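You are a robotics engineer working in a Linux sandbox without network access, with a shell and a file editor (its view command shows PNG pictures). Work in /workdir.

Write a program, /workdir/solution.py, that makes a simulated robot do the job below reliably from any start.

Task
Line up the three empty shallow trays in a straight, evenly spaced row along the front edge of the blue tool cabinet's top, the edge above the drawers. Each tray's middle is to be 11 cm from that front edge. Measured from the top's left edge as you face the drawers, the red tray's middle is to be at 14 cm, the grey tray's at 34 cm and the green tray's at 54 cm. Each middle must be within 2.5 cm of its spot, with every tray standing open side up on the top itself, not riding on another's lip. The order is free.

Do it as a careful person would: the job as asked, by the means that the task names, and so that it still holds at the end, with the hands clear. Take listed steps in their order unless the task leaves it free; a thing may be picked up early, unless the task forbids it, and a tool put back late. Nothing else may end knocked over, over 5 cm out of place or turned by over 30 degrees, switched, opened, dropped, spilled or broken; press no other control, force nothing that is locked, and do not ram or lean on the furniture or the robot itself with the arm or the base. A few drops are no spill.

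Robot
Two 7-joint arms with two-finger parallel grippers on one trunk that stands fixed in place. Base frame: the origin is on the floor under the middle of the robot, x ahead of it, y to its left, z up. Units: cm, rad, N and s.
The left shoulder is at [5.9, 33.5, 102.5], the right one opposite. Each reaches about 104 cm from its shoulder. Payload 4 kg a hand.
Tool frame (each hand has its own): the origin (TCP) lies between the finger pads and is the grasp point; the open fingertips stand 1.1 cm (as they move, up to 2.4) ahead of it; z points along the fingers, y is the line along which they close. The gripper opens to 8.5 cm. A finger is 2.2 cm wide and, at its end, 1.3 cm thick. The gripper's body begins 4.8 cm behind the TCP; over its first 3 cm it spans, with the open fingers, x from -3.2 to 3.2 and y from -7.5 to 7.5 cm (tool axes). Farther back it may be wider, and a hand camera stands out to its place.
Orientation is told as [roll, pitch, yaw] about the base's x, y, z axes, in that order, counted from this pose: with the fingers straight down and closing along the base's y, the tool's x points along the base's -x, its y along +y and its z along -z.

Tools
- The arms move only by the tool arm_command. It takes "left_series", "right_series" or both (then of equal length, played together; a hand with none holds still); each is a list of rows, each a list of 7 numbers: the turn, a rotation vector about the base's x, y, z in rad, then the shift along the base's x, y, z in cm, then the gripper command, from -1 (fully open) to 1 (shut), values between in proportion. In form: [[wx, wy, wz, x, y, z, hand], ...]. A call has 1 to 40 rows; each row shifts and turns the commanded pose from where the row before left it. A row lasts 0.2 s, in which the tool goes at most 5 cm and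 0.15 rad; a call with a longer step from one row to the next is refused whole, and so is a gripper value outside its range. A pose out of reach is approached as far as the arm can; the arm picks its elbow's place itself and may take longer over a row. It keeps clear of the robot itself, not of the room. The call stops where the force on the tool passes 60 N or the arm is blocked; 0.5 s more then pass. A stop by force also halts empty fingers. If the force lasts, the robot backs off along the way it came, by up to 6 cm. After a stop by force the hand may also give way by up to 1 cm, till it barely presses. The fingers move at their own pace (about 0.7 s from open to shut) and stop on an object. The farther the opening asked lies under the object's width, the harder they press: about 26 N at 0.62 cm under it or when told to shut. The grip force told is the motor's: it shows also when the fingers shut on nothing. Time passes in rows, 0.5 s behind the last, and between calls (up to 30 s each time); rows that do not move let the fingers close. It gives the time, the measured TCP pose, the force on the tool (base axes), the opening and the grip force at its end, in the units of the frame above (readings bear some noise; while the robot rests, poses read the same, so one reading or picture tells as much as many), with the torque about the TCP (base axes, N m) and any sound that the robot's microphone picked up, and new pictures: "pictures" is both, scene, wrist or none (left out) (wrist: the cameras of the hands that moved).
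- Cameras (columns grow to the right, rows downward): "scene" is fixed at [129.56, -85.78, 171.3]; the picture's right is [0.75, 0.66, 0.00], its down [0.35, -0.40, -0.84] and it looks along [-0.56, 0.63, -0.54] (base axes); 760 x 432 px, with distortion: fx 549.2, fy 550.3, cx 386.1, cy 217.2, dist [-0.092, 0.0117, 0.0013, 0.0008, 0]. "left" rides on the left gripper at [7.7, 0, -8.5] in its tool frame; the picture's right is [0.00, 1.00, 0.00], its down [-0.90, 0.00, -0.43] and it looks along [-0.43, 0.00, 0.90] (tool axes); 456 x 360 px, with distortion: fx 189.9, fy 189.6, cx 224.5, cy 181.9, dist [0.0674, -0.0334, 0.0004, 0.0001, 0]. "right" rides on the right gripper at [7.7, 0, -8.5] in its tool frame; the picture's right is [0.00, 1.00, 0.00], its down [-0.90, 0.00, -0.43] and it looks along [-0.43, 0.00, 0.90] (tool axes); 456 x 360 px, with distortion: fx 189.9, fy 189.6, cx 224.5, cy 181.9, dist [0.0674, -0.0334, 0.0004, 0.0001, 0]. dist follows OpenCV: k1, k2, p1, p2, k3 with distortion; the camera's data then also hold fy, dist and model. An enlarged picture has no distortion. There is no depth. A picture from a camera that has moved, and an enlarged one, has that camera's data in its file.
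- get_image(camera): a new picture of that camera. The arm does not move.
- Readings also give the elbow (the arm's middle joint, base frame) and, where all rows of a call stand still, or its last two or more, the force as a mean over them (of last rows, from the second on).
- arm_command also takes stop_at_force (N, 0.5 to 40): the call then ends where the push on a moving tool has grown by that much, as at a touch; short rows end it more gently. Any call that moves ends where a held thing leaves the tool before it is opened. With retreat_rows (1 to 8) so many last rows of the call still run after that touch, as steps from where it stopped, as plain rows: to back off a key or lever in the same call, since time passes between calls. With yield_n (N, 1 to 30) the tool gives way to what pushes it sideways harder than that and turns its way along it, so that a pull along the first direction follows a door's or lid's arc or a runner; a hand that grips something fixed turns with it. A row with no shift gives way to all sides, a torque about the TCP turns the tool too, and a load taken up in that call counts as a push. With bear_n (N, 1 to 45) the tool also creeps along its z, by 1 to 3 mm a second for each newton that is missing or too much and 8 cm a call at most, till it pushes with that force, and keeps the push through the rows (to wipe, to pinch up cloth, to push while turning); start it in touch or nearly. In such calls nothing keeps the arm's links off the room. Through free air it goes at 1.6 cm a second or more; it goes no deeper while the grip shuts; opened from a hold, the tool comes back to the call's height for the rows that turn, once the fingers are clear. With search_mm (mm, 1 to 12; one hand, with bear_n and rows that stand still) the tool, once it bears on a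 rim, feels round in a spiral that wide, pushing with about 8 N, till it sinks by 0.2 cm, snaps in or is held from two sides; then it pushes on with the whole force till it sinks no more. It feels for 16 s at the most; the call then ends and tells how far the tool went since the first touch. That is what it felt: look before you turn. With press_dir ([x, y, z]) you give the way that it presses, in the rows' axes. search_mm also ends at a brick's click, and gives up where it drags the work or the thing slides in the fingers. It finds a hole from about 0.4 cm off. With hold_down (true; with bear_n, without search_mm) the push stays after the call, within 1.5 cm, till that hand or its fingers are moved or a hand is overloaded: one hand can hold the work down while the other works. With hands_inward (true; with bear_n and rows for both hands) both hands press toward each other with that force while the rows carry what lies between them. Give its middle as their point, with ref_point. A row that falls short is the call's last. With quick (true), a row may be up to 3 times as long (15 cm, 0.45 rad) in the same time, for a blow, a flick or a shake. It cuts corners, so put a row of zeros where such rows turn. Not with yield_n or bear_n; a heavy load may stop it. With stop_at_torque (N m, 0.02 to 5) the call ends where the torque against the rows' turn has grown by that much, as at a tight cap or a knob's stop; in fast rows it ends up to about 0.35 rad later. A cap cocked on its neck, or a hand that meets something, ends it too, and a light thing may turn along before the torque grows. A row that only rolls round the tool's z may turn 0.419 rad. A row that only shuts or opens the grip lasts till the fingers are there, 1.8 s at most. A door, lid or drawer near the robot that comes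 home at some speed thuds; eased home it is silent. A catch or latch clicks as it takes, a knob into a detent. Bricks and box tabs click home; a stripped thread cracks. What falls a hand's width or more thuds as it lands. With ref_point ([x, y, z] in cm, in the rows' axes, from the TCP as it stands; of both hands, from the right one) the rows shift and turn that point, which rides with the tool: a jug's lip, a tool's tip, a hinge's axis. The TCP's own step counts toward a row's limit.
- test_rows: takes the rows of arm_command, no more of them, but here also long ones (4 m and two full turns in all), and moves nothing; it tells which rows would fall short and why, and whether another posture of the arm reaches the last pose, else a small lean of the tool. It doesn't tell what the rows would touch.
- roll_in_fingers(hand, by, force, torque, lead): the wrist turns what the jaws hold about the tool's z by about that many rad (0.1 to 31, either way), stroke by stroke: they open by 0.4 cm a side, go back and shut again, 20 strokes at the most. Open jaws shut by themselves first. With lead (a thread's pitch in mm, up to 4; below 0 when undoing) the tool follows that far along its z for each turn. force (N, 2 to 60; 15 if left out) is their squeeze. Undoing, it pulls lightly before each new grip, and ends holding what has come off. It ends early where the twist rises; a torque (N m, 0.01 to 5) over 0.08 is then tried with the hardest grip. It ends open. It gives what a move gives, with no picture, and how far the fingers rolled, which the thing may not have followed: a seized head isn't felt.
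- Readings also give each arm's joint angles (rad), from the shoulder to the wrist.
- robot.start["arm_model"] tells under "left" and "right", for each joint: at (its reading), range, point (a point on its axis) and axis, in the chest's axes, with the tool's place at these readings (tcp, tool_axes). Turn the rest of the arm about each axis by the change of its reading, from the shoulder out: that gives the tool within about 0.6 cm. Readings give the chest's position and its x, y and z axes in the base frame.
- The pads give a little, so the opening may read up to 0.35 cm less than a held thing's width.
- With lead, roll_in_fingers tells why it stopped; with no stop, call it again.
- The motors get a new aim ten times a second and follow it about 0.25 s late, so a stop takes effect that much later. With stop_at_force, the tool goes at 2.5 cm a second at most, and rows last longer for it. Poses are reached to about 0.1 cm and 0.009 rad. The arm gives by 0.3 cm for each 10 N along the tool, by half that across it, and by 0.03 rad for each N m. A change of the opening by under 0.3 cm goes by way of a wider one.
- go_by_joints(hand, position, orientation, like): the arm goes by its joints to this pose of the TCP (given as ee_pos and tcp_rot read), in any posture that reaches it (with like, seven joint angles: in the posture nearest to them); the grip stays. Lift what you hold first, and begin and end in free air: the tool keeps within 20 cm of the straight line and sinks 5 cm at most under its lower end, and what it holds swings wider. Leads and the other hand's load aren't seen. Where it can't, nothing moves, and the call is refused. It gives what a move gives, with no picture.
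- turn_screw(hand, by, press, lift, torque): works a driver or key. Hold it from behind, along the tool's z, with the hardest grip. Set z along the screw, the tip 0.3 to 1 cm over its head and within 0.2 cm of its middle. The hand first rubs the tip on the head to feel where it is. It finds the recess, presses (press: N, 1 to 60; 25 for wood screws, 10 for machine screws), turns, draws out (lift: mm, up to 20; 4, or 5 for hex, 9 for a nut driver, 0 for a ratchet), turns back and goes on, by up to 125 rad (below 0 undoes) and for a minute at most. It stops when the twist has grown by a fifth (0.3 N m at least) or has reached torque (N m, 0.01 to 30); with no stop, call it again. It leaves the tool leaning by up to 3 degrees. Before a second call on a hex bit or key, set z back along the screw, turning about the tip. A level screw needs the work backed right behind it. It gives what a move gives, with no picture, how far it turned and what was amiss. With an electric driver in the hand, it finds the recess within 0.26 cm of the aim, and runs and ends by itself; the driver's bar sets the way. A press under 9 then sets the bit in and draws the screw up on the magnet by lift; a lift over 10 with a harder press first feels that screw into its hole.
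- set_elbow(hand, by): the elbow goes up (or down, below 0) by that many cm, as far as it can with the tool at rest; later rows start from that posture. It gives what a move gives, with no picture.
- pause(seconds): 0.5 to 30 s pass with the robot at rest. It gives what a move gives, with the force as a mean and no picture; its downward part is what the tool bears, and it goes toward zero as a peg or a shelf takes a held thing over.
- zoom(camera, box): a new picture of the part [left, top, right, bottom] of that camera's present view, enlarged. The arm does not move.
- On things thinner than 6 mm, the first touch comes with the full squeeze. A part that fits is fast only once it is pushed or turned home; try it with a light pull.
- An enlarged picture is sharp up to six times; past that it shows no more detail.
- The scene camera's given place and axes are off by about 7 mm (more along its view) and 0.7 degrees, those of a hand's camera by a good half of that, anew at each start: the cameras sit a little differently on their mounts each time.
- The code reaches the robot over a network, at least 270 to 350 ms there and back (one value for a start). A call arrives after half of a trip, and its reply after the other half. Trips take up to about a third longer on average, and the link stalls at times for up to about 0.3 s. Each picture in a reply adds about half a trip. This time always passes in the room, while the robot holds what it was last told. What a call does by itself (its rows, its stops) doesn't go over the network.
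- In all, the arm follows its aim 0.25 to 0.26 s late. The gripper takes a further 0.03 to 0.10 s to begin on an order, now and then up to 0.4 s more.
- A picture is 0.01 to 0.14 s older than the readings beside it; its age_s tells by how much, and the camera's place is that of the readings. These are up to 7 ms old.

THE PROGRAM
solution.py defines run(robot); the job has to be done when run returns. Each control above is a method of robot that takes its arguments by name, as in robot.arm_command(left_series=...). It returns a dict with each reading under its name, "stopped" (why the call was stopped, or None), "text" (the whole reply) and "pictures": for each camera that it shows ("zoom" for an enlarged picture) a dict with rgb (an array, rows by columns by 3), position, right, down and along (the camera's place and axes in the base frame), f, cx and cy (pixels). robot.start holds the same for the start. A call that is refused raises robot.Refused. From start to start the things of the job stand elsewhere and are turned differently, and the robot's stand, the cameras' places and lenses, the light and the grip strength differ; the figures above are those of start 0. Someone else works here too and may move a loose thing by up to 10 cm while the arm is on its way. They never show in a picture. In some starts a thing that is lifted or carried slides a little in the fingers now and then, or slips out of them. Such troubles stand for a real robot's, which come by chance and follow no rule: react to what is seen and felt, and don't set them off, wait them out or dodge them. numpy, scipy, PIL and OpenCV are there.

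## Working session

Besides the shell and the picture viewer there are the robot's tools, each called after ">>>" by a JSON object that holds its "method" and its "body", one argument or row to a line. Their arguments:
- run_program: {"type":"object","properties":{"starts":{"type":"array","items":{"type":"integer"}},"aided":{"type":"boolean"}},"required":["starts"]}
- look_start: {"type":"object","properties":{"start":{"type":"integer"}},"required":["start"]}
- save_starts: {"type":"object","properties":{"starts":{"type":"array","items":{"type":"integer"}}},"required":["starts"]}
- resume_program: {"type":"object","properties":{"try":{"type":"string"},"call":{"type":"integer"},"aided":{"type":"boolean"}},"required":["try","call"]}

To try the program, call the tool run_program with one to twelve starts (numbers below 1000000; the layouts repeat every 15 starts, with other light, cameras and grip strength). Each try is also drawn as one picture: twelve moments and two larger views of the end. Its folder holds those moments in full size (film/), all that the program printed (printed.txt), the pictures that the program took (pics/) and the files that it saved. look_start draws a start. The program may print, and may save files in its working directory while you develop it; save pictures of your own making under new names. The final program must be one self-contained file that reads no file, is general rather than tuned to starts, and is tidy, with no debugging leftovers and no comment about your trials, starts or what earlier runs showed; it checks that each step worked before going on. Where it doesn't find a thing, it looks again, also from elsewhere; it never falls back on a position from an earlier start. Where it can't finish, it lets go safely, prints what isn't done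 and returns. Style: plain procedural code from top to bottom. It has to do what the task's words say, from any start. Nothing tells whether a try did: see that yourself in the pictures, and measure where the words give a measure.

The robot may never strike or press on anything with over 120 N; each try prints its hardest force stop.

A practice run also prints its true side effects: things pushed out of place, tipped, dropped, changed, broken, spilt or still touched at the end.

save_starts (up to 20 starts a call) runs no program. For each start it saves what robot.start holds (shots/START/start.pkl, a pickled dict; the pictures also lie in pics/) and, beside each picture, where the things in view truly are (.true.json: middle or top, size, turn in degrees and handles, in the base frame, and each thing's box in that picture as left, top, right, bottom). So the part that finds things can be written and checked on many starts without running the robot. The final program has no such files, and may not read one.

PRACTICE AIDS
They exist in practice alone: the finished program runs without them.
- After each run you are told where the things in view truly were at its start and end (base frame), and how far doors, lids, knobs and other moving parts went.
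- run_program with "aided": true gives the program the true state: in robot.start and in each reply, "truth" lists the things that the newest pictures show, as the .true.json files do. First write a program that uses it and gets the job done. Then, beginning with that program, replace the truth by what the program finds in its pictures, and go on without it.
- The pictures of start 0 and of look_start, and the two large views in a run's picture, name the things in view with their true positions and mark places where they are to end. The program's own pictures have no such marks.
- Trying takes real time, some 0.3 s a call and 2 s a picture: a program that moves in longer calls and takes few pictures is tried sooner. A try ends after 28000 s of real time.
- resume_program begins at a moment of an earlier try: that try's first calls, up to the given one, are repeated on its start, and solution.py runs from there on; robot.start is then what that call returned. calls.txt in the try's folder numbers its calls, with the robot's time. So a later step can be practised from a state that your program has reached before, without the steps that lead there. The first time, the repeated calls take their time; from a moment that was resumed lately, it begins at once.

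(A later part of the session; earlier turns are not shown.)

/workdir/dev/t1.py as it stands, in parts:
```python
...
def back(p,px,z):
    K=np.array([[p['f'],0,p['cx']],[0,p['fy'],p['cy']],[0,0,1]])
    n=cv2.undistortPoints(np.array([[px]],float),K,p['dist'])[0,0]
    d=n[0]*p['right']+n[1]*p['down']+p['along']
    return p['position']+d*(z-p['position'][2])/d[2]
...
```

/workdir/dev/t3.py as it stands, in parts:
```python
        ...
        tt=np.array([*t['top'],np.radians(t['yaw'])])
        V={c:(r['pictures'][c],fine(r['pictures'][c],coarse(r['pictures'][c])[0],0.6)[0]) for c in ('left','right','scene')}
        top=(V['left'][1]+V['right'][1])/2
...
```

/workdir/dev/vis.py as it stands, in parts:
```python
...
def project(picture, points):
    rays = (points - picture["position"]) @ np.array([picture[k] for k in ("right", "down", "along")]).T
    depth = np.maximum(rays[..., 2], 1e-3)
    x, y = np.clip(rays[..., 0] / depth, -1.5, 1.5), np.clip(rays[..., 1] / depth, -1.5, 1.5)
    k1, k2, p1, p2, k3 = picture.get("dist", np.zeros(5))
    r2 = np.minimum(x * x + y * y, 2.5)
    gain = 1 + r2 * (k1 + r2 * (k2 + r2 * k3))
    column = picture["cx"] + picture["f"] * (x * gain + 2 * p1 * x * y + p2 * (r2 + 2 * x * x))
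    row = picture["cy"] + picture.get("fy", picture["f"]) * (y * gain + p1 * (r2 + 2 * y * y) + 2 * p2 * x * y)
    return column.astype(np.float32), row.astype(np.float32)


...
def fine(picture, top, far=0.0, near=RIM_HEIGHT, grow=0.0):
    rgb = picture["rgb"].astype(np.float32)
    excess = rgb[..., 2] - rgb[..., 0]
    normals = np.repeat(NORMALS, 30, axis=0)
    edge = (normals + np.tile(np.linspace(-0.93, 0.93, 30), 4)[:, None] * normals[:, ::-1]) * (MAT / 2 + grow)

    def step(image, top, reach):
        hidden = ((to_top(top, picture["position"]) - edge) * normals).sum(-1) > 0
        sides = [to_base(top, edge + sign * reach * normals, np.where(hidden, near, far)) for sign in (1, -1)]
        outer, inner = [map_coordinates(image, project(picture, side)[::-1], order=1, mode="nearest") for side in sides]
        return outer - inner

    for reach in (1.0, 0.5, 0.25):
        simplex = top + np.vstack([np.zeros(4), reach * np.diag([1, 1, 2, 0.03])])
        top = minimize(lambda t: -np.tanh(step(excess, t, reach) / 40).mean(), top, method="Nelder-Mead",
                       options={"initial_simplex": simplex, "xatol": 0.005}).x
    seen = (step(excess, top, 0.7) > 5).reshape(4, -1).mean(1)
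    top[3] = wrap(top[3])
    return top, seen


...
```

```bash
cd /workdir; cat > solution.py <<'E'
"""Line up three trays along the front edge of the tool cabinet's top.

The hands watch the top from two lookouts and move one tray at a time, pinched by a wall. Every move
is followed by a new look, so a tray that has slipped or has been shifted is simply moved again.

Units are cm and rad. `top` is the frame [x, y, z, yaw] of the cabinet's top in the base frame: its
origin is the middle of the mat, its x runs along the near long edge to the right, its y away from
that edge. A tray's pose is [x, y, yaw] in that frame. A hand's pose is [x, y, z, roll, pitch, yaw] in
the base frame, as the robot reads it. `now` holds the robot's latest readings.
"""
import itertools

import cv2
import numpy as np
from scipy.ndimage import map_coordinates
from scipy.optimize import minimize
from scipy.spatial.transform import Rotation

# The job: each tray's middle, from the left edge and from the front edge.
SPOTS = {"red": (14.0, 11.0), "grey": (34.0, 11.0), "green": (54.0, 11.0)}
CLOSE_ENOUGH, STRAIGHT_ENOUGH = 1.4, 0.12
MOST_ROUNDS = 24

# The things.
TOP, RIM_WIDTH, RIM_HEIGHT = np.array([68.0, 46.0]), 1.2, 1.0
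MAT = TOP - 2 * RIM_WIDTH
TRAY, TRAY_HEIGHT, WALL = np.array([15.0, 11.0]), 3.2, 0.3
NORMALS = np.array([[1.0, 0.0], [0.0, 1.0], [-1.0, 0.0], [0.0, -1.0]])

# The robot.
HANDS = ("left", "right")
ARM_REACH, HAND_LENGTH = 72.0, 31.0                 # shoulder to wrist, wrist to TCP
POSTURE = [0.3, -0.2, 0.5, 1.6, -0.6, 1.35, 1.05]   # elbow up, camera on top of the hand
OPEN, AJAR, SHUT = -1.0, 0.15, 1.0
FINGER_ROOM = 3.4                                   # from a wall to the back of the outer finger, ajar
TOUCH_FORCE = 4.0
LIFT = 4.0
LOOKOUTS = {"left": ((-43.0, -5.0), 32.0, 0.0, 0.82),   # place, height, heading and lean
            "right": ((3.0, -33.0), 31.0, np.pi / 2, 0.77)}

CELL, HALF_MAP = 0.25, 42.0                         # the maps on which trays are sought


# ---------------------------------------------------------------- geometry

def wrap(angle, period=2 * np.pi):
    return (angle + period / 2) % period - period / 2


def turned(points, angle):
    points = np.asarray(points, float)
    x, y, c, s = points[..., 0], points[..., 1], np.cos(angle), np.sin(angle)
    return np.stack([c * x - s * y, s * x + c * y], -1)


def to_base(top, points, height):
    flat = turned(points, top[3]) + top[:2]
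    z = np.zeros(flat.shape[:-1]) + top[2] + height
    return np.concatenate([flat, z[..., None]], -1)


def to_top(top, point):
    return turned(np.asarray(point)[:2] - top[:2], -top[3])


def grid(half, cell):
    nx, ny = np.round(np.asarray(half) / cell).astype(int)
    return cell * np.stack(np.meshgrid(np.arange(-nx, nx + 1), np.arange(-ny, ny + 1)), -1)


def half_span(size, angle):
    """Half the extent along x and y of a rectangle that is turned by angle."""
    c, s = np.abs(np.cos(angle)), np.abs(np.sin(angle))
    return np.stack([c * size[0] + s * size[1], s * size[0] + c * size[1]], -1) / 2


def gap_to(poses, size, things):
    """The gap from a rectangle at each pose to the nearest of things, each a (pose, size)."""
    gap = np.full(poses.shape[:-1], 99.0)
    for pose, other in things:
        offset, turn = poses[..., :2] - pose[:2], poses[..., 2] - pose[2]
        ours = np.abs(turned(offset, -poses[..., 2])) - np.asarray(size) / 2 - half_span(other, turn)
        theirs = np.abs(turned(offset, -pose[2])) - np.asarray(other) / 2 - half_span(size, turn)
        gap = np.minimum(gap, np.maximum(ours.max(-1), theirs.max(-1)))
    return gap


def room(poses, size, things):
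    """Like gap_to, but the rim of the top counts too."""
    to_rim = (MAT / 2 - np.abs(poses[..., :2]) - half_span(size, poses[..., 2])).min(-1)
    return np.minimum(to_rim, gap_to(poses, size, things))


def alike(pose, other, distance, angle):
    return np.linalg.norm(pose[:2] - other[:2]) < distance and abs(wrap(pose[2] - other[2], np.pi)) < angle


# ---------------------------------------------------------------- seeing

def project(picture, points):
    """The columns and rows at which a picture shows points of the base frame."""
    axes = np.array([picture["right"], picture["down"], picture["along"]])
    rays = (points - picture["position"]) @ axes.T
    x, y = [np.clip(rays[..., k] / np.maximum(rays[..., 2], 1e-3), -1.5, 1.5) for k in (0, 1)]
    k1, k2, p1, p2, k3 = picture.get("dist", np.zeros(5))
    r2 = np.minimum(x * x + y * y, 2.5)
    gain = 1 + r2 * (k1 + r2 * (k2 + r2 * k3))
    x, y = (x * gain + 2 * p1 * x * y + p2 * (r2 + 2 * x * x),
            y * gain + 2 * p2 * x * y + p1 * (r2 + 2 * y * y))
    column, row = picture["cx"] + picture["f"] * x, picture["cy"] + picture.get("fy", picture["f"]) * y
    return column.astype(np.float32), row.astype(np.float32)


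def spun(image, yaw):
    """A square map as seen in axes that are turned by yaw about its middle."""
    middle = (len(image) - 1) / 2
    return cv2.warpAffine(image, cv2.getRotationMatrix2D((middle, middle), np.degrees(yaw), 1), image.shape[:2])


def box_mean(image, size, shift=(0, 0)):
    """For each cell of a map, the mean over a box whose middle lies shift away (all in cells)."""
    mean = cv2.blur(image, tuple(int(n) // 2 * 2 + 1 for n in size), borderType=cv2.BORDER_CONSTANT)
    return cv2.warpAffine(mean, np.array([[1, 0, -shift[0]], [0, 1, -shift[1]]], float), image.shape[:2])


def side_means(images, size, length):
    """For each cell, the means along the four sides of a rectangle round it; one map for each axis."""
    return np.array([box_mean(images[k % 2], np.abs(normal[::-1]) * length, normal * size / 2)
                     for k, normal in enumerate(NORMALS)])


def blueness(picture):
    rgb = picture["rgb"].astype(np.float32)
    return np.clip(((rgb[..., 2] - rgb[..., 0]) / (rgb.sum(-1) + 15) - 0.08) / 0.15, 0, 1)


def find_top(picture, heights):
    """The frame of the top, found by its blue rim at one of these heights, or None."""
    blue, middle, cells = blueness(picture), np.array([65.0, 0.0]), grid((75, 75), 1.0)
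    best, top = 0.5, None
    for z in heights:
        pixels = project(picture, to_base([*middle, z, 0], cells, RIM_HEIGHT))
        plane = cv2.dilate(cv2.remap(blue, *pixels, cv2.INTER_LINEAR), np.ones((2, 2)))
        for yaw in np.radians(np.arange(0, 180, 2.5)):
            maps = [spun(plane, yaw)] * 2
            sides = side_means(maps, MAT + RIM_WIDTH, MAT - 8) - side_means(maps, MAT - 5, MAT - 8)
            _, score, _, (i, j) = cv2.minMaxLoc(sides.min(0) + sides.mean(0))
            if score > best:
                best, top = score, np.array([*(middle + turned(cells[j, i], yaw)), z, yaw])
    if top is None:
        return None
    if to_top(top, (0, 0))[1] > 0:
        top[3] -= np.pi
    return fit_top(picture, top)


def fit_top(picture, top):
    """Refine the frame of the top on the line where the mat meets the blue rim."""
    blue = picture["rgb"][..., 2].astype(np.float32) - picture["rgb"][..., 0]
    normals = np.repeat(NORMALS, 30, axis=0)
    line = (normals + np.tile(np.linspace(-0.93, 0.93, 30), 4)[:, None] * normals[:, ::-1]) * MAT / 2
    from_outside = ((to_top(top, picture["position"]) - line) * normals).sum(-1) > 0
    height = RIM_HEIGHT * np.where(from_outside, 1.0, 0.6)

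    def misfit(frame, width):
        outer, inner = [project(picture, to_base(frame, line + side * normals, height)) for side in (width, -width)]
        rise = map_coordinates(blue, outer[::-1], order=1) - map_coordinates(blue, inner[::-1], order=1)
        return -np.tanh(rise / 40).mean()

    for width in (1.0, 0.5, 0.25):
        simplex = top + np.vstack([np.zeros(4), width * np.diag([1, 1, 2, 0.03])])
        top = minimize(misfit, top, (width,), "Nelder-Mead", options={"initial_simplex": simplex, "xatol": 0.005}).x
    return top


def shows_drawers(picture, top):
    """Whether steel pulls break up the blue of the cabinet's near long side."""
    face = grid((22, 8), 1.0)
    points = to_base(top, face * [1, 0] - [0, TOP[1] / 2], face[..., 1] - 14)
    return cv2.remap(blueness(picture), *project(picture, points), cv2.INTER_LINEAR).mean() < 0.7


def level_map(picture, top, height):
    """A picture laid out on a level above the top: edges (two layers), red, grey, green, and where it shows."""
    cells = grid((HALF_MAP, HALF_MAP), CELL)
    column, row = project(picture, to_base(top, cells, height))
    rows, columns = picture["rgb"].shape[:2]
    shown = (column > 0) & (row > 0) & (column < columns - 1) & (row < rows - 1)
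    rgb = cv2.GaussianBlur(picture["rgb"].astype(np.float32), (0, 0), 0.6)
    logs = np.log(cv2.remap(rgb, column, row, cv2.INTER_LINEAR, borderMode=cv2.BORDER_REPLICATE) + 12)
    # Squaring doubles a slope's angle: both flanks of a thin line add up, while mottle cancels.
    edges = ((cv2.Sobel(logs, -1, 1, 0) + 1j * cv2.Sobel(logs, -1, 0, 1)) ** 2).mean(-1)
    edges /= np.abs(edges) + 0.5
    mat = shown & np.all(np.abs(cells) < MAT / 2 - 3, axis=-1)
    if mat.any():
        logs -= np.median(logs[mat], axis=0)
    red = np.clip((logs[..., 0] - logs[..., 1]) / 0.4, 0, 1)
    green = np.clip((logs[..., 1] - np.maximum(logs[..., 0], logs[..., 2])) / 0.25, 0, 1)
    grey = np.clip(logs.min(-1) / 0.5, 0, 1) * (1 - np.maximum(red, green))
    layers = np.stack([edges.real, edges.imag, red, grey, green, np.ones_like(red)], -1)
    return (layers * shown[..., None]).astype(np.float32)


def find_trays(views):
    """The poses of the trays whose rims the views show; a view is a picture and its frame of the top."""
    layers = np.sum([level_map(picture, top, TRAY_HEIGHT) for picture, top in views], axis=0)
    layers = cv2.GaussianBlur(layers / np.maximum(layers[..., 5:], 1), (0, 0), 0.7)
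    cells = grid((HALF_MAP, HALF_MAP), CELL)
    on_top = np.all(np.abs(cells) < TOP / 2, axis=-1)
    colours = (layers[..., 2:5] * on_top[..., None]).astype(np.float32)
    colours[..., 1] -= 2 * (colours[..., 0] + colours[..., 2])
    best, trays = dict.fromkeys(("red", "grey", "green"), 0.17), {}
    for yaw in np.radians(np.arange(-90, 90, 2)):
        across = spun(layers[..., :2] @ np.float32([np.cos(2 * yaw), np.sin(2 * yaw)]), yaw)
        sides = side_means([across, -across], (TRAY - WALL / 2) / CELL, (TRAY - 2) / CELL)
        outline = np.maximum(sides.mean(0) + sides.min(0), 0) / 2
        inside = box_mean(spun(colours, yaw), (TRAY - 1) / CELL)
        for k, name in enumerate(best):
            _, score, _, (i, j) = cv2.minMaxLoc(outline * inside[..., k])
            if score > best[name]:
                best[name], trays[name] = score, np.array([*turned(cells[j, i], yaw), yaw])
    return trays


def find_clutter(views, trays):
    """Rectangles (pose, size) round whatever else stands out from the mat in all the views."""
    cells = grid((HALF_MAP, HALF_MAP), CELL)
    maps = [level_map(picture, top, 0.8) for picture, top in views]
    stands_out = np.min([cv2.dilate(layers[..., 2:5].max(-1), np.ones((3, 3))) for layers in maps], axis=0) > 0.95
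    poses = np.concatenate([cells, np.zeros_like(cells[..., :1])], -1)
    stands_out &= room(poses, (0, 0), [(pose, TRAY) for pose in trays.values()]) > 2.0
    outlines = cv2.findContours(stands_out.astype(np.uint8), cv2.RETR_EXTERNAL, cv2.CHAIN_APPROX_SIMPLE)[0]
    boxes = [cv2.minAreaRect(outline) for outline in outlines if cv2.contourArea(outline) * CELL ** 2 > 2.0]
    return [(np.array([*(np.array(middle) * CELL - HALF_MAP), np.radians(angle)]), np.array(size) * CELL)
            for middle, size, angle in boxes]


# ---------------------------------------------------------------- planning

def hand_pose(top, place, height, heading, lean):
    """The pose of a hand whose fingers point down, leaning toward heading, with its camera on top."""
    return np.array([*to_base(top, place, height), 0.0, lean, wrap(top[3] + heading + np.pi)])


def grip_height(lean):
    """The TCP's height over the mat with the fingertips just off a tray's floor."""
    return WALL + 0.5 + 2.35 * np.cos(lean) + 1.1 * np.sin(lean)


def grasps():
    """Every way to pinch a wall; place, heading and the outer finger's place are in the tray's frame."""
    for hand, wall, way, shift, lean in itertools.product(HANDS, range(4), (1, -1), (0.0, -2.5), (0.3, 0.5, 0.65, 0.8)):
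        normal, heading = NORMALS[wall], (wall + way) * np.pi / 2
        place = normal * (TRAY - WALL) / 2 + turned((shift, 0), heading)
        yield {"hand": hand, "wall": wall, "place": place, "heading": heading, "lean": lean,
               "finger": place + normal * (FINGER_ROOM - 0.5), "cost": 20 * lean - 3 * shift + 4 * abs(normal[0])}


def strain(grasp, poses, top, shoulder):
    """How awkward a grasp is with the tray lifted at each pose; infinite if out of reach or too far back."""
    heading, lean = poses[..., 2] + grasp["heading"], grasp["lean"]
    place = poses[..., :2] + turned(grasp["place"], poses[..., 2])
    wrist = place - turned((HAND_LENGTH * np.sin(lean), 0), heading)
    arm = to_base(top, wrist, grip_height(lean) + LIFT + HAND_LENGTH * np.cos(lean)) - shoulder
    stretch = np.linalg.norm(arm, axis=-1)
    askew = np.abs(wrap(top[3] + heading - np.arctan2(arm[..., 1], arm[..., 0])))
    possible = (stretch < ARM_REACH) & (askew < 2.0) & (np.maximum(place, wrist)[..., 1] < TOP[1] / 2 - 9)
    return np.where(possible, 2 * np.maximum(stretch - 66, 0) + 5 * askew ** 2, np.inf)


def finger_cost(grasp, poses, neighbours, clutter):
    """How cramped the outer finger is with the tray standing at each pose; infinite if it has no room."""
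    place = poses[..., :2] + turned(grasp["finger"], poses[..., 2])
    finger, size = np.concatenate([place, poses[..., 2:] + grasp["heading"]], -1), (5.0, 1.0)
    gap = room(finger, size, neighbours)
    return np.where(gap > 0, 15 * np.maximum(1 - gap, 0) + 60 * (gap_to(finger, size, clutter) < 1), np.inf)


def leg_cost(start, end, things):
    """The length of straight legs, weighted up where a tray that slipped would not land on free mat."""
    step = end - start
    crowding = np.mean([np.clip(1 - room(start + part * step, TRAY, things) / 3.0, 0, 1.5)
                        for part in np.linspace(0.03, 0.97, 16)], axis=0)
    return (np.linalg.norm(step[..., :2], axis=-1) + 8 * np.abs(step[..., 2])) * (1 + 10 * crowding)


def plan_moves(name, trays, clutter, spots, top, shoulders):
    """For each usable grasp, the best way to the tray's spot, or else to a free place that helps."""
    start, spot = trays[name], spots[name]
    neighbours = [(pose, TRAY) for other, pose in trays.items() if other != name]
    their_spots = [(pose, TRAY) for other, pose in spots.items() if other != name]
    things = neighbours + clutter

    # A way runs from the start by a first and a second corner to the spot, and turns between the corners.
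    places = np.vstack([start[:2], spot[:2], grid((24, 15), 3.0).reshape(-1, 2)])
    firsts, seconds = [np.column_stack([places, np.full(len(places), pose[2])]) for pose in (start, spot)]
    to_second = leg_cost(start, firsts, things)[:, None] + leg_cost(firsts[:, None], seconds[None], things)
    onward = leg_cost(seconds, spot, things) if gap_to(spot, TRAY, neighbours) > 1.0 else np.inf
    remaining = np.linalg.norm(places - spot[:2], axis=1)
    helps = (remaining < remaining[0] - 3) | (gap_to(start, TRAY, their_spots) < 2.0) | (abs(start[2]) > 0.5)
    free = (room(seconds, TRAY, things) > 2.5) & (gap_to(seconds, TRAY, their_spots) > 3.0)
    parking = np.where(helps & free, 120 + 2 * remaining, np.inf)

    moves = []
    for grasp in grasps():
        at_first, at_second = [strain(grasp, poses, top, shoulders[grasp["hand"]]) for poses in (firsts, seconds)]
        pick = grasp["cost"] + at_first[0] + finger_cost(grasp, start, neighbours, clutter)
        if np.isinf(pick):
            continue
        put = at_second + finger_cost(grasp, seconds, neighbours, clutter)
        way = pick + to_second + (at_first[:, None] + at_second[None]) / 4
        for ending, cost in (([spot], way + onward + put[1]), ([], way + parking + put)):
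            i, j = np.unravel_index(cost.argmin(), cost.shape)
            if np.isfinite(cost[i, j]):
                moves.append({"name": name, "grasp": grasp, "cost": cost[i, j],
                              "way": [start, firsts[i], seconds[j], *ending]})
    return moves


def way_poses(move, top):
    """The hand's poses along a move's way, at carrying height."""
    grasp = move["grasp"]
    return [hand_pose(top, pose[:2] + turned(grasp["place"], pose[2]), grip_height(grasp["lean"]) + LIFT,
                      pose[2] + grasp["heading"], grasp["lean"]) for pose in move["way"]]


# ---------------------------------------------------------------- moving

def read_pose(now, hand):
    return np.array([*now[hand + "_ee_pos"], *now[hand + "_tcp_rot"]])


def raised(pose, by):
    return pose + [0, 0, by, 0, 0, 0]


def rows_through(poses, grip, stride, twist):
    """Rows that lead straight from pose to pose, at most stride cm and twist rad each."""
    rows = []
    for start, end in itertools.pairwise(poses):
        turn = (Rotation.from_euler("xyz", end[3:]) * Rotation.from_euler("xyz", start[3:]).inv()).as_rotvec()
        shift = end[:3] - start[:3]
        count = int(max(np.linalg.norm(shift) / stride, np.linalg.norm(turn) / twist)) + 1
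        rows += [[*(turn / count).tolist(), *(shift / count).tolist(), grip]] * count
    return rows


def go(robot, now, hand, poses, grip, stride=3.0, **options):
    """Move a hand through the poses; tell whether it got to the last one without a stop."""
    rows = rows_through([read_pose(now, hand), *poses], grip, stride, min(0.04 * stride, 0.12))
    for first in range(0, len(rows), 40):
        now.update(robot.arm_command(**{hand + "_series": rows[first:first + 40]}, **options))
        if now["stopped"]:
            return False
    return np.linalg.norm(read_pose(now, hand)[:3] - poses[-1][:3]) < 0.8


def go_to_lookout(robot, now, hand, pose):
    """Go by the joints where that is possible, so that the elbow does not wander from move to move."""
    try:
        now.update(robot.go_by_joints(hand=hand, position=pose[:3].tolist(), orientation=pose[3:].tolist(),
                                      like=POSTURE))
    except robot.Refused:
        go(robot, now, hand, [pose], OPEN)


def in_reach(robot, now, move, top):
    hand, poses = move["grasp"]["hand"], way_poses(move, top)
    poses = [read_pose(now, hand), poses[0], raised(poses[0], -LIFT), *poses, raised(poses[-1], -LIFT)]
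    return "fall short" not in robot.test_rows(**{hand + "_series": rows_through(poses, AJAR, 25.0, 0.7)})["text"]


def holds_wall(now, hand):
    return WALL / 3 < now[hand + "_width"] < 2 * WALL


def lower(robot, now, hand, pose, grip):
    """Go down to the pose or to a touch; return how far above the pose the hand has stayed."""
    for _ in range(3):
        before = read_pose(now, hand)[2]
        go(robot, now, hand, [pose], grip, 0.4, stop_at_force=TOUCH_FORCE)
        height = read_pose(now, hand)[2]
        if height < pose[2] + 2.0 or height > before - 0.4:
            break
    return height - pose[2]


def let_go(robot, now, hand, top, lookout):
    """Open the fingers, lift them off the tray and withdraw."""
    here = read_pose(now, hand)
    go(robot, now, hand, [here], AJAR)
    clear = raised(here, max(top[2] + grip_height(here[4]) + LIFT - here[2], 0))
    go(robot, now, hand, [clear], AJAR, 1.5)
    go(robot, now, hand, [np.array([*(clear[:3] + lookout[:3]) / 2, *clear[3:]])], OPEN)
    go_to_lookout(robot, now, hand, lookout)


def shift_tray(robot, now, hand, poses):
    """From above the wall: pinch it, carry the tray and set it down. Return what went wrong, if anything."""
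    if lower(robot, now, hand, raised(poses[0], -LIFT - 1.5), AJAR) > 2.3:
        return "the fingers came down on something"
    gripping = raised(read_pose(now, hand), 0.5)
    go(robot, now, hand, [gripping], AJAR)
    go(robot, now, hand, [gripping], SHUT)
    if not holds_wall(now, hand):
        return "the fingers missed the wall"

    poses = [raised(pose, gripping[2] + LIFT - pose[2]) for pose in poses]
    carried = go(robot, now, hand, poses[:1], SHUT, 1.0) and go(robot, now, hand, poses[1:], SHUT, 1.6)
    if not holds_wall(now, hand):
        return "it slipped out of the fingers"
    if lower(robot, now, hand, raised(read_pose(now, hand), gripping[2] - 1.0 - read_pose(now, hand)[2]), SHUT) > 3.5:
        if carried and go(robot, now, hand, poses[::-1], SHUT, 1.6):
            lower(robot, now, hand, raised(poses[0], -LIFT - 1.0), SHUT)
        return "something was in the way, so it was put back"
    return None if carried else "the carry was cut short"


# ---------------------------------------------------------------- looking

def take(robot, camera):
    return robot.get_image(camera=camera)["pictures"][camera]


def lookout_pose(top, hand, nearer=0.0):
    place, height, heading, lean = LOOKOUTS[hand]
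    return hand_pose(top, place + turned((nearer, 0), heading), height, heading, lean - 0.015 * nearer)


def spot_cabinet(robot, now):
    """A first, rough frame of the top: from the scene camera, or else from the hands raised to look ahead."""
    heights = np.arange(76.0, 113.0, 2.0)
    top = find_top(take(robot, "scene"), heights)
    for (hand, side), heading in itertools.product((("left", 1), ("right", -1)), (0.7, 0.2)):
        if top is None:
            go_to_lookout(robot, now, hand, hand_pose(np.zeros(4), (36, 28 * side), 130, -heading * side, 0.8))
            top = find_top(take(robot, hand), heights)
    return top


def measure_top(robot, now, rough):
    """The frame of the top as each camera sees it, which takes up that camera's mounting error."""
    frames = {}
    for nearer in (0.0, -4.0, 5.0):
        for hand in HANDS:
            if hand not in frames:
                go_to_lookout(robot, now, hand, lookout_pose(rough, hand, nearer))
                frame = find_top(take(robot, hand), rough[2] + np.arange(-6.0, 6.1, 1.5))
                if frame is not None and np.linalg.norm(frame[:3] - rough[:3]) < 8:
                    frames[hand] = frame
    if not frames:
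        return None, {}
    top = np.mean(list(frames.values()), axis=0)
    frames = {hand: frames.get(hand, top) for hand in HANDS}
    frame = find_top(take(robot, "scene"), top[2] + np.arange(-6.0, 6.1, 1.5))
    if frame is not None and np.linalg.norm(frame[:3] - top[:3]) < 8:
        frames["scene"] = frame
    return top, frames


def take_views(robot, frames):
    return [(take(robot, camera), frame) for camera, frame in frames.items()]


def survey(robot, now, top, frames):
    """Where the trays and other things stand; if a tray is not seen, the hands look again from nearer by."""
    for nearer in (0.0, 7.0, 12.0):
        for hand in HANDS:
            lookout = lookout_pose(top, hand, nearer)
            if np.linalg.norm(read_pose(now, hand)[:3] - lookout[:3]) > 3:
                go_to_lookout(robot, now, hand, lookout)
        views = take_views(robot, frames)
        trays = find_trays(views)
        if len(trays) == len(SPOTS):
            break
    return trays, find_clutter(views, trays)


def unchanged(before, after):
    return all(alike(before[name], pose, 2.0, 0.15) for name, pose in after.items() if name in before)


# ---------------------------------------------------------------- the job

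def line_up(robot, now, top, frames):
    """Move trays until all are seen at their spots; return the names of those that are not."""
    facing = 1 if shows_drawers(take(robot, "right"), frames["right"]) else -1
    spots = {name: np.array([*(facing * (spot - TOP / 2)), 0.0]) for name, spot in SPOTS.items()}
    shoulders = {hand: np.add(now["chest position"], now["arm_model"][hand]["point"][1]) for hand in HANDS}
    failed_grasps, doubted = [], None

    for rounds_left in range(MOST_ROUNDS, -1, -1):
        trays, clutter = survey(robot, now, top, frames)
        astray = [name for name in spots
                  if name not in trays or not alike(trays[name], spots[name], CLOSE_ENOUGH, STRAIGHT_ENOUGH)]
        print("Seen:", ", ".join(f"{name} {facing * pose[0] + TOP[0] / 2:.1f} from the left, "
                                 f"{facing * pose[1] + TOP[1] / 2:.1f} from the front"
                                 for name, pose in sorted(trays.items())))
        if not astray or not rounds_left:
            break

        moves = [move for name in astray if name in trays
                 for move in plan_moves(name, trays, clutter, spots, top, shoulders)]
        moves.sort(key=lambda move: move["cost"] + 40 * failed_grasps.count(grasp_key(move)))
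        move = next((move for move in moves[:40] if in_reach(robot, now, move, top)), None)
        if move is None:
            break
        name, hand, poses = move["name"], move["grasp"]["hand"], way_poses(move, top)

        # A last look from above the wall, unless it has just raised a false alarm.
        false_alarm, doubted = doubted is not None and unchanged(doubted, trays), None
        if not go(robot, now, hand, poses[:1], AJAR):
            trouble = "the hand did not get there"
        elif not false_alarm and not unchanged(trays, find_trays(take_views(robot, frames))):
            trouble, doubted = "something seems to have been moved", trays
        else:
            trouble = shift_tray(robot, now, hand, poses)
        let_go(robot, now, hand, top, lookout_pose(top, hand))
        print(f"The {name} tray, {hand} hand:", trouble or "set down")
        if trouble and doubted is None:
            failed_grasps.append(grasp_key(move))
    return astray


def grasp_key(move):
    return move["name"], move["grasp"]["hand"], move["grasp"]["wall"]


def run(robot):
    now = dict(robot.start)
    rough = spot_cabinet(robot, now)
    top, frames = (None, {}) if rough is None else measure_top(robot, now, rough)
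    if top is None:
        print("Not done: the cabinet's top was not found, so no tray was moved.")
        return
    try:
        astray = line_up(robot, now, top, frames)
    except robot.Refused as refusal:
        for hand in HANDS:
            if holds_wall(now, hand):
                here = read_pose(now, hand)
                lower(robot, now, hand, raised(here, top[2] + grip_height(here[4]) - 1.0 - here[2]), SHUT)
            let_go(robot, now, hand, top, lookout_pose(top, hand))
        print("Not done: the row is unfinished, because a call was refused:", refusal)
        return
    print("Not done: not at its spot: " + ", ".join(astray) if astray else "Done: the three trays stand at their spots.")
E
cat > dev/t6.py <<'E'
import sys,pickle,time; sys.path.insert(0,'.')
from solution import *
np.set_printoptions(precision=2,suppress=True,linewidth=200)
sets=[s for s in pickle.load(open('/tmp/sets.pkl','rb')) if s[1] in('left+right+scene',)]
sh={'left':np.array([5.9,33.5,102.5]),'right':np.array([5.9,-33.5,102.5])}
spots={n:np.array([*(s-TOP/2),0]) for n,s in SPOTS.items()}
for f,k,views,tr in sets:
    t0=time.time();b=find_trays(views); cl=find_clutter(views,b); t1=time.time()
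    print(f[5:16],max(np.linalg.norm(b[n][:2]-tr[n][:2]) for n in tr).round(2),shows_drawers(*views[1]),[(p[:2].round(0).tolist(),s.round(0).tolist()) for p,s in cl],round(t1-t0,1))
    top=(views[0][1]+views[1][1])/2
    for it in range(8):
        a=[n for n in b if not alike(b[n],spots[n],1.4,.12)]
        if not a: break
        t0=time.time();ms=[m for n in a for m in plan_moves(n,b,cl,spots,top,sh)]
        m=min(ms,key=lambda m:m['cost']);g=m['grasp']
        if it>1 or f[14] in '05': print('    ',m['name'],g['hand'],g['wall'],g['place'],g['lean'],round(m['cost']),np.array(m['way'])[:,:2].round(0).tolist(),round(time.time()-t0,1))
        b[m['name']]=m['way'][-1]
E
python3 dev/t6.py
```

```text
005_start0/ 0.56 True [([18.0, 15.0], [2.0, 6.0])] 1.3
     red left 3 [ 0.   -5.35] 0.3 28 [[1.0, -8.0], [0.0, -9.0], [-12.0, -12.0], [-20.0, -12.0]] 1.5
     grey left 3 [ 0.   -5.35] 0.5 29 [[5.0, 5.0], [0.0, -12.0], [0.0, -12.0], [0.0, -12.0]] 1.0
     green left 3 [ 0.   -5.35] 0.8 88 [[-25.0, 4.0], [3.0, 3.0], [18.0, 3.0], [20.0, -12.0]] 0.5
005_start1/ 0.6 True [([24.0, 15.0], [1.0, 4.0]), ([19.0, 15.0], [1.0, 5.0])] 1.3
     green left 3 [ 0.   -5.35] 0.8 103 [[-25.0, 8.0], [3.0, 6.0], [18.0, 3.0], [20.0, -12.0]] 0.6
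005_start10 0.47 True [([24.0, 15.0], [1.0, 4.0]), ([19.0, 15.0], [1.0, 4.0])] 1.3
     green right 2 [-7.35  0.  ] 0.65 81 [[-21.0, 7.0], [-21.0, 7.0], [18.0, 3.0], [20.0, -12.0]] 0.6
005_start12 0.48 True [([24.0, 15.0], [1.0, 3.0]), ([19.0, 15.0], [2.0, 6.0])] 1.1
     green right 2 [-7.35  0.  ] 0.65 77 [[-21.0, 5.0], [-21.0, 5.0], [18.0, 3.0], [20.0, -12.0]] 0.6
005_start13 0.43 True [([18.0, 15.0], [1.0, 3.0])] 1.2
     green right 2 [-7.35  0.  ] 0.5 67 [[-15.0, 5.0], [-15.0, 5.0], [18.0, 3.0], [20.0, -12.0]] 0.6
005_start14 0.6 True [] 1.1
     green right 2 [-7.35  0.  ] 0.65 73 [[-19.0, 5.0], [-19.0, 5.0], [18.0, 3.0], [20.0, -12.0]] 0.4
005_start2/ 0.43 True [] 1.1
     green right 2 [-7.35  0.  ] 0.5 68 [[-17.0, 5.0], [-17.0, 5.0], [18.0, 3.0], [20.0, -12.0]] 0.4
005_start3/ 0.42 True [([19.0, 15.0], [2.0, 6.0])] 1.2
     green right 2 [-7.35  0.  ] 0.65 72 [[-17.0, 8.0], [-17.0, 8.0], [18.0, 3.0], [20.0, -12.0]] 0.5
005_start4/ 0.95 True [([19.0, 15.0], [2.0, 6.0])] 1.1
     green right 2 [-7.35  0.  ] 0.65 74 [[-19.0, 4.0], [-19.0, 4.0], [18.0, 3.0], [20.0, -12.0]] 0.5
005_start6/ 0.47 True [([19.0, 15.0], [1.0, 5.0])] 1.1
     green right 2 [-7.35  0.  ] 0.65 75 [[-20.0, 7.0], [-20.0, 7.0], [18.0, 3.0], [20.0, -12.0]] 0.5
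005_start7/ 0.33 True [([24.0, 15.0], [1.0, 4.0]), ([19.0, 15.0], [1.0, 4.0])] 1.1
     green left 3 [ 0.   -5.35] 0.8 84 [[-24.0, 4.0], [18.0, 3.0], [20.0, -12.0], [20.0, -12.0]] 0.6
005_start8/ 0.64 True [([19.0, 15.0], [2.0, 6.0])] 1.3
     green right 2 [-7.35  0.  ] 0.65 74 [[-20.0, 5.0], [-20.0, 5.0], [18.0, 3.0], [20.0, -12.0]] 0.5
```

>>> {"method": "run_program", "body": {
  "starts": [5,0,10]
}}

```text
start 5: the program ran to its end; ended at 154 s after 80 calls; force stops 0; side effects: none; picture: runs/007_start5/film.png
truly, at the start (base frame, cm): reject tray middle [72.8, -1.1, 97.6], turned -45.0 degrees; tool cabinet top top [74.5, 3.8, 96.0], turned -45.0 degrees; blanks tray middle [84.1, 7.8, 97.6], turned -45.0 degrees; finished parts tray middle [66.5, 17.8, 97.6], turned -45.0 degrees; top tool cabinet drawer middle [66.8, -3.9, 84.1], slid to 0.0 (shut 0.0, open 37.5)
truly, at the end (base frame, cm): reject tray middle [52.0, 8.8, 97.6], turned -45.0 degrees; tool cabinet top top [74.5, 3.8, 96.0], turned -45.0 degrees; blanks tray middle [65.7, -5.0, 97.6], turned -45.0 degrees; finished parts tray middle [80.4, -18.6, 97.6], turned -44.0 degrees
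truly, parts that move: top tool cabinet drawer slides from 0 (shut) to 375 (open) mm: 0 at the start, 0 to 0 on the way, 0 at the end; second tool cabinet drawer slides from 0 (shut) to 375 (open) mm: 0 at the start, 0 to 0 on the way, 0 at the end; third tool cabinet drawer slides from 0 (shut) to 375 (open) mm: 0 at the start, 0 to 0 on the way, 0 at the end
Seen: green 18.0 from the left, 27.5 from the front, grey 38.0 from the left, 33.0 from the front, red 35.8 from the left, 18.5 from the front
The red tray, left hand: set down
Seen: green 18.1 from the left, 27.4 from the front, grey 38.0 from the left, 33.0 from the front, red 14.0 from the left, 11.0 from the front
The grey tray, left hand: set down
Seen: green 17.8 from the left, 27.4 from the front, grey 33.8 from the left, 11.0 from the front, red 14.2 from the left, 11.0 from the front
The green tray, right hand: it slipped out of the fingers
Seen: green 27.2 from the left, 27.5 from the front, grey 33.8 from the left, 11.0 from the front, red 14.2 from the left, 11.0 from the front
The green tray, left hand: it slipped out of the fingers
Seen: green 53.5 from the left, 11.8 from the front, grey 33.7 from the left, 11.0 from the front, red 14.2 from the left, 11.0 from the front
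Done: the three trays stand at their spots.

start 0: the program ran to its end; ended at 216 s after 115 calls; force stops 0; side effects: none; picture: runs/007_start0/film.png
truly, at the start (base frame, cm): reject tray middle [62.4, -3.4, 97.6], turned -45.0 degrees; tool cabinet top top [67.5, 3.8, 96.0], turned -45.0 degrees; blanks tray middle [75.0, 3.8, 97.6], turned -45.0 degrees; finished parts tray middle [52.3, 23.3, 97.6], turned -45.0 degrees; top tool cabinet drawer middle [59.7, -3.9, 84.1], slid to 0.0 (shut 0.0, open 37.5)
truly, at the end (base frame, cm): reject tray middle [45.1, 9.1, 97.6], turned -45.0 degrees; tool cabinet top top [67.5, 3.8, 96.0], turned -45.0 degrees; blanks tray middle [59.5, -5.0, 97.6], turned -45.0 degrees; finished parts tray middle [73.0, -18.9, 97.6], turned -45.0 degrees
truly, parts that move: top tool cabinet drawer slides from 0 (shut) to 375 (open) mm: 0 at the start, 0 to 0 on the way, 0 at the end; second tool cabinet drawer slides from 0 (shut) to 375 (open) mm: 0 at the start, 0 to 0 on the way, 0 at the end; third tool cabinet drawer slides from 0 (shut) to 375 (open) mm: 0 at the start, 0 to 0 on the way, 0 at the end
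Seen: green 9.2 from the left, 26.2 from the front, grey 38.8 from the left, 28.5 from the front, red 35.0 from the left, 14.5 from the front
The red tray, left hand: set down
Seen: green 9.2 from the left, 26.2 from the front, grey 38.8 from the left, 28.8 from the front, red 14.0 from the left, 11.2 from the front
The grey tray, left hand: set down
Seen: green 9.5 from the left, 26.2 from the front, grey 34.0 from the left, 11.5 from the front, red 14.0 from the left, 11.2 from the front
The green tray, left hand: it slipped out of the fingers
Seen: green 19.9 from the left, 26.5 from the front, grey 34.0 from the left, 11.5 from the front, red 14.0 from the left, 11.2 from the front
The green tray, right hand: it slipped out of the fingers
Seen: green 19.5 from the left, 26.7 from the front, grey 34.0 from the left, 11.5 from the front, red 14.0 from the left, 11.2 from the front
The green tray, left hand: it slipped out of the fingers
Seen: green 52.2 from the left, 22.8 from the front, grey 34.2 from the left, 11.2 from the front, red 14.2 from the left, 11.2 from the front
The green tray, right hand: set down
Seen: green 53.5 from the left, 11.0 from the front, grey 34.5 from the left, 11.8 from the front, red 14.2 from the left, 11.2 from the front
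Done: the three trays stand at their spots.

start 10: the program ran to its end; ended at 134 s after 64 calls; force stops 0; side effects: none; picture: runs/007_start10/film.png
truly, at the start (base frame, cm): reject tray middle [70.7, -4.4, 97.6], turned -45.0 degrees; tool cabinet top top [74.5, -3.3, 96.0], turned -45.0 degrees; blanks tray middle [84.9, -0.6, 97.6], turned -45.0 degrees; finished parts tray middle [65.0, 16.6, 97.6], turned -45.0 degrees
truly, at the end (base frame, cm): reject tray middle [52.0, 1.8, 97.6], turned -45.0 degrees; tool cabinet top top [74.5, -3.3, 96.0], turned -45.0 degrees; blanks tray middle [66.5, -12.5, 97.6], turned -45.0 degrees; finished parts tray middle [80.1, -25.9, 97.6], turned -45.0 degrees
truly, parts that move: top tool cabinet drawer slides from 0 (shut) to 375 (open) mm: 0 at the start, 0 to 0 on the way, 0 at the end; second tool cabinet drawer slides from 0 (shut) to 375 (open) mm: 0 at the start, 0 to 0 on the way, 0 at the end; third tool cabinet drawer slides from 0 (shut) to 375 (open) mm: 0 at the start, 0 to 0 on the way, 0 at the end
Seen: green 12.8 from the left, 30.2 from the front, grey 38.9 from the left, 32.4 from the front, red 31.8 from the left, 19.5 from the front
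The red tray, left hand: set down
Seen: green 12.8 from the left, 30.2 from the front, grey 38.8 from the left, 32.2 from the front, red 14.2 from the left, 10.8 from the front
The grey tray, left hand: set down
Seen: green 12.8 from the left, 30.2 from the front, grey 34.5 from the left, 10.8 from the front, red 14.2 from the left, 10.8 from the front
The green tray, right hand: set down
Seen: green 53.2 from the left, 11.0 from the front, grey 34.5 from the left, 10.8 from the front, red 14.2 from the left, 10.8 from the front
Done: the three trays stand at their spots.
```

```bash
cd /workdir; sed -n '45,115p' runs/007_start0/calls.txt | cut -c1-230 | grep -v get_image
```

```text
47 96.7 s test_rows
48 99.9 s arm_command
52 105.9 s arm_command
53 107.7 s arm_command
54 108.8 s arm_command
55 110.6 s arm_command
56 114.0 s arm_command
57 115.5 s arm_command
58 116.5 s arm_command
59 119.1 s arm_command
60 121.9 s go_by_joints
64 125.3 s test_rows
65 129.6 s arm_command
69 135.8 s arm_command
70 136.8 s arm_command
71 138.4 s arm_command
72 140.0 s arm_command
73 141.1 s arm_command
74 142.6 s arm_command
75 143.6 s arm_command
76 146.3 s arm_command
77 149.1 s go_by_joints
81 152.5 s test_rows
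82 156.3 s arm_command
86 162.6 s arm_command
87 163.6 s arm_command
88 165.2 s arm_command
89 167.0 s arm_command
90 173.5 s arm_command
91 175.0 s arm_command
92 176.1 s arm_command
93 179.4 s arm_command
94 182.2 s go_by_joints
98 186.2 s test_rows
99 190.2 s arm_command
103 196.5 s arm_command
104 197.5 s arm_command
105 198.6 s arm_command
106 200.4 s arm_command
107 203.3 s arm_command
108 206.6 s arm_command
109 208.1 s arm_command
110 209.7 s arm_command
111 211.9 s arm_command
112 214.2 s go_by_joints
```

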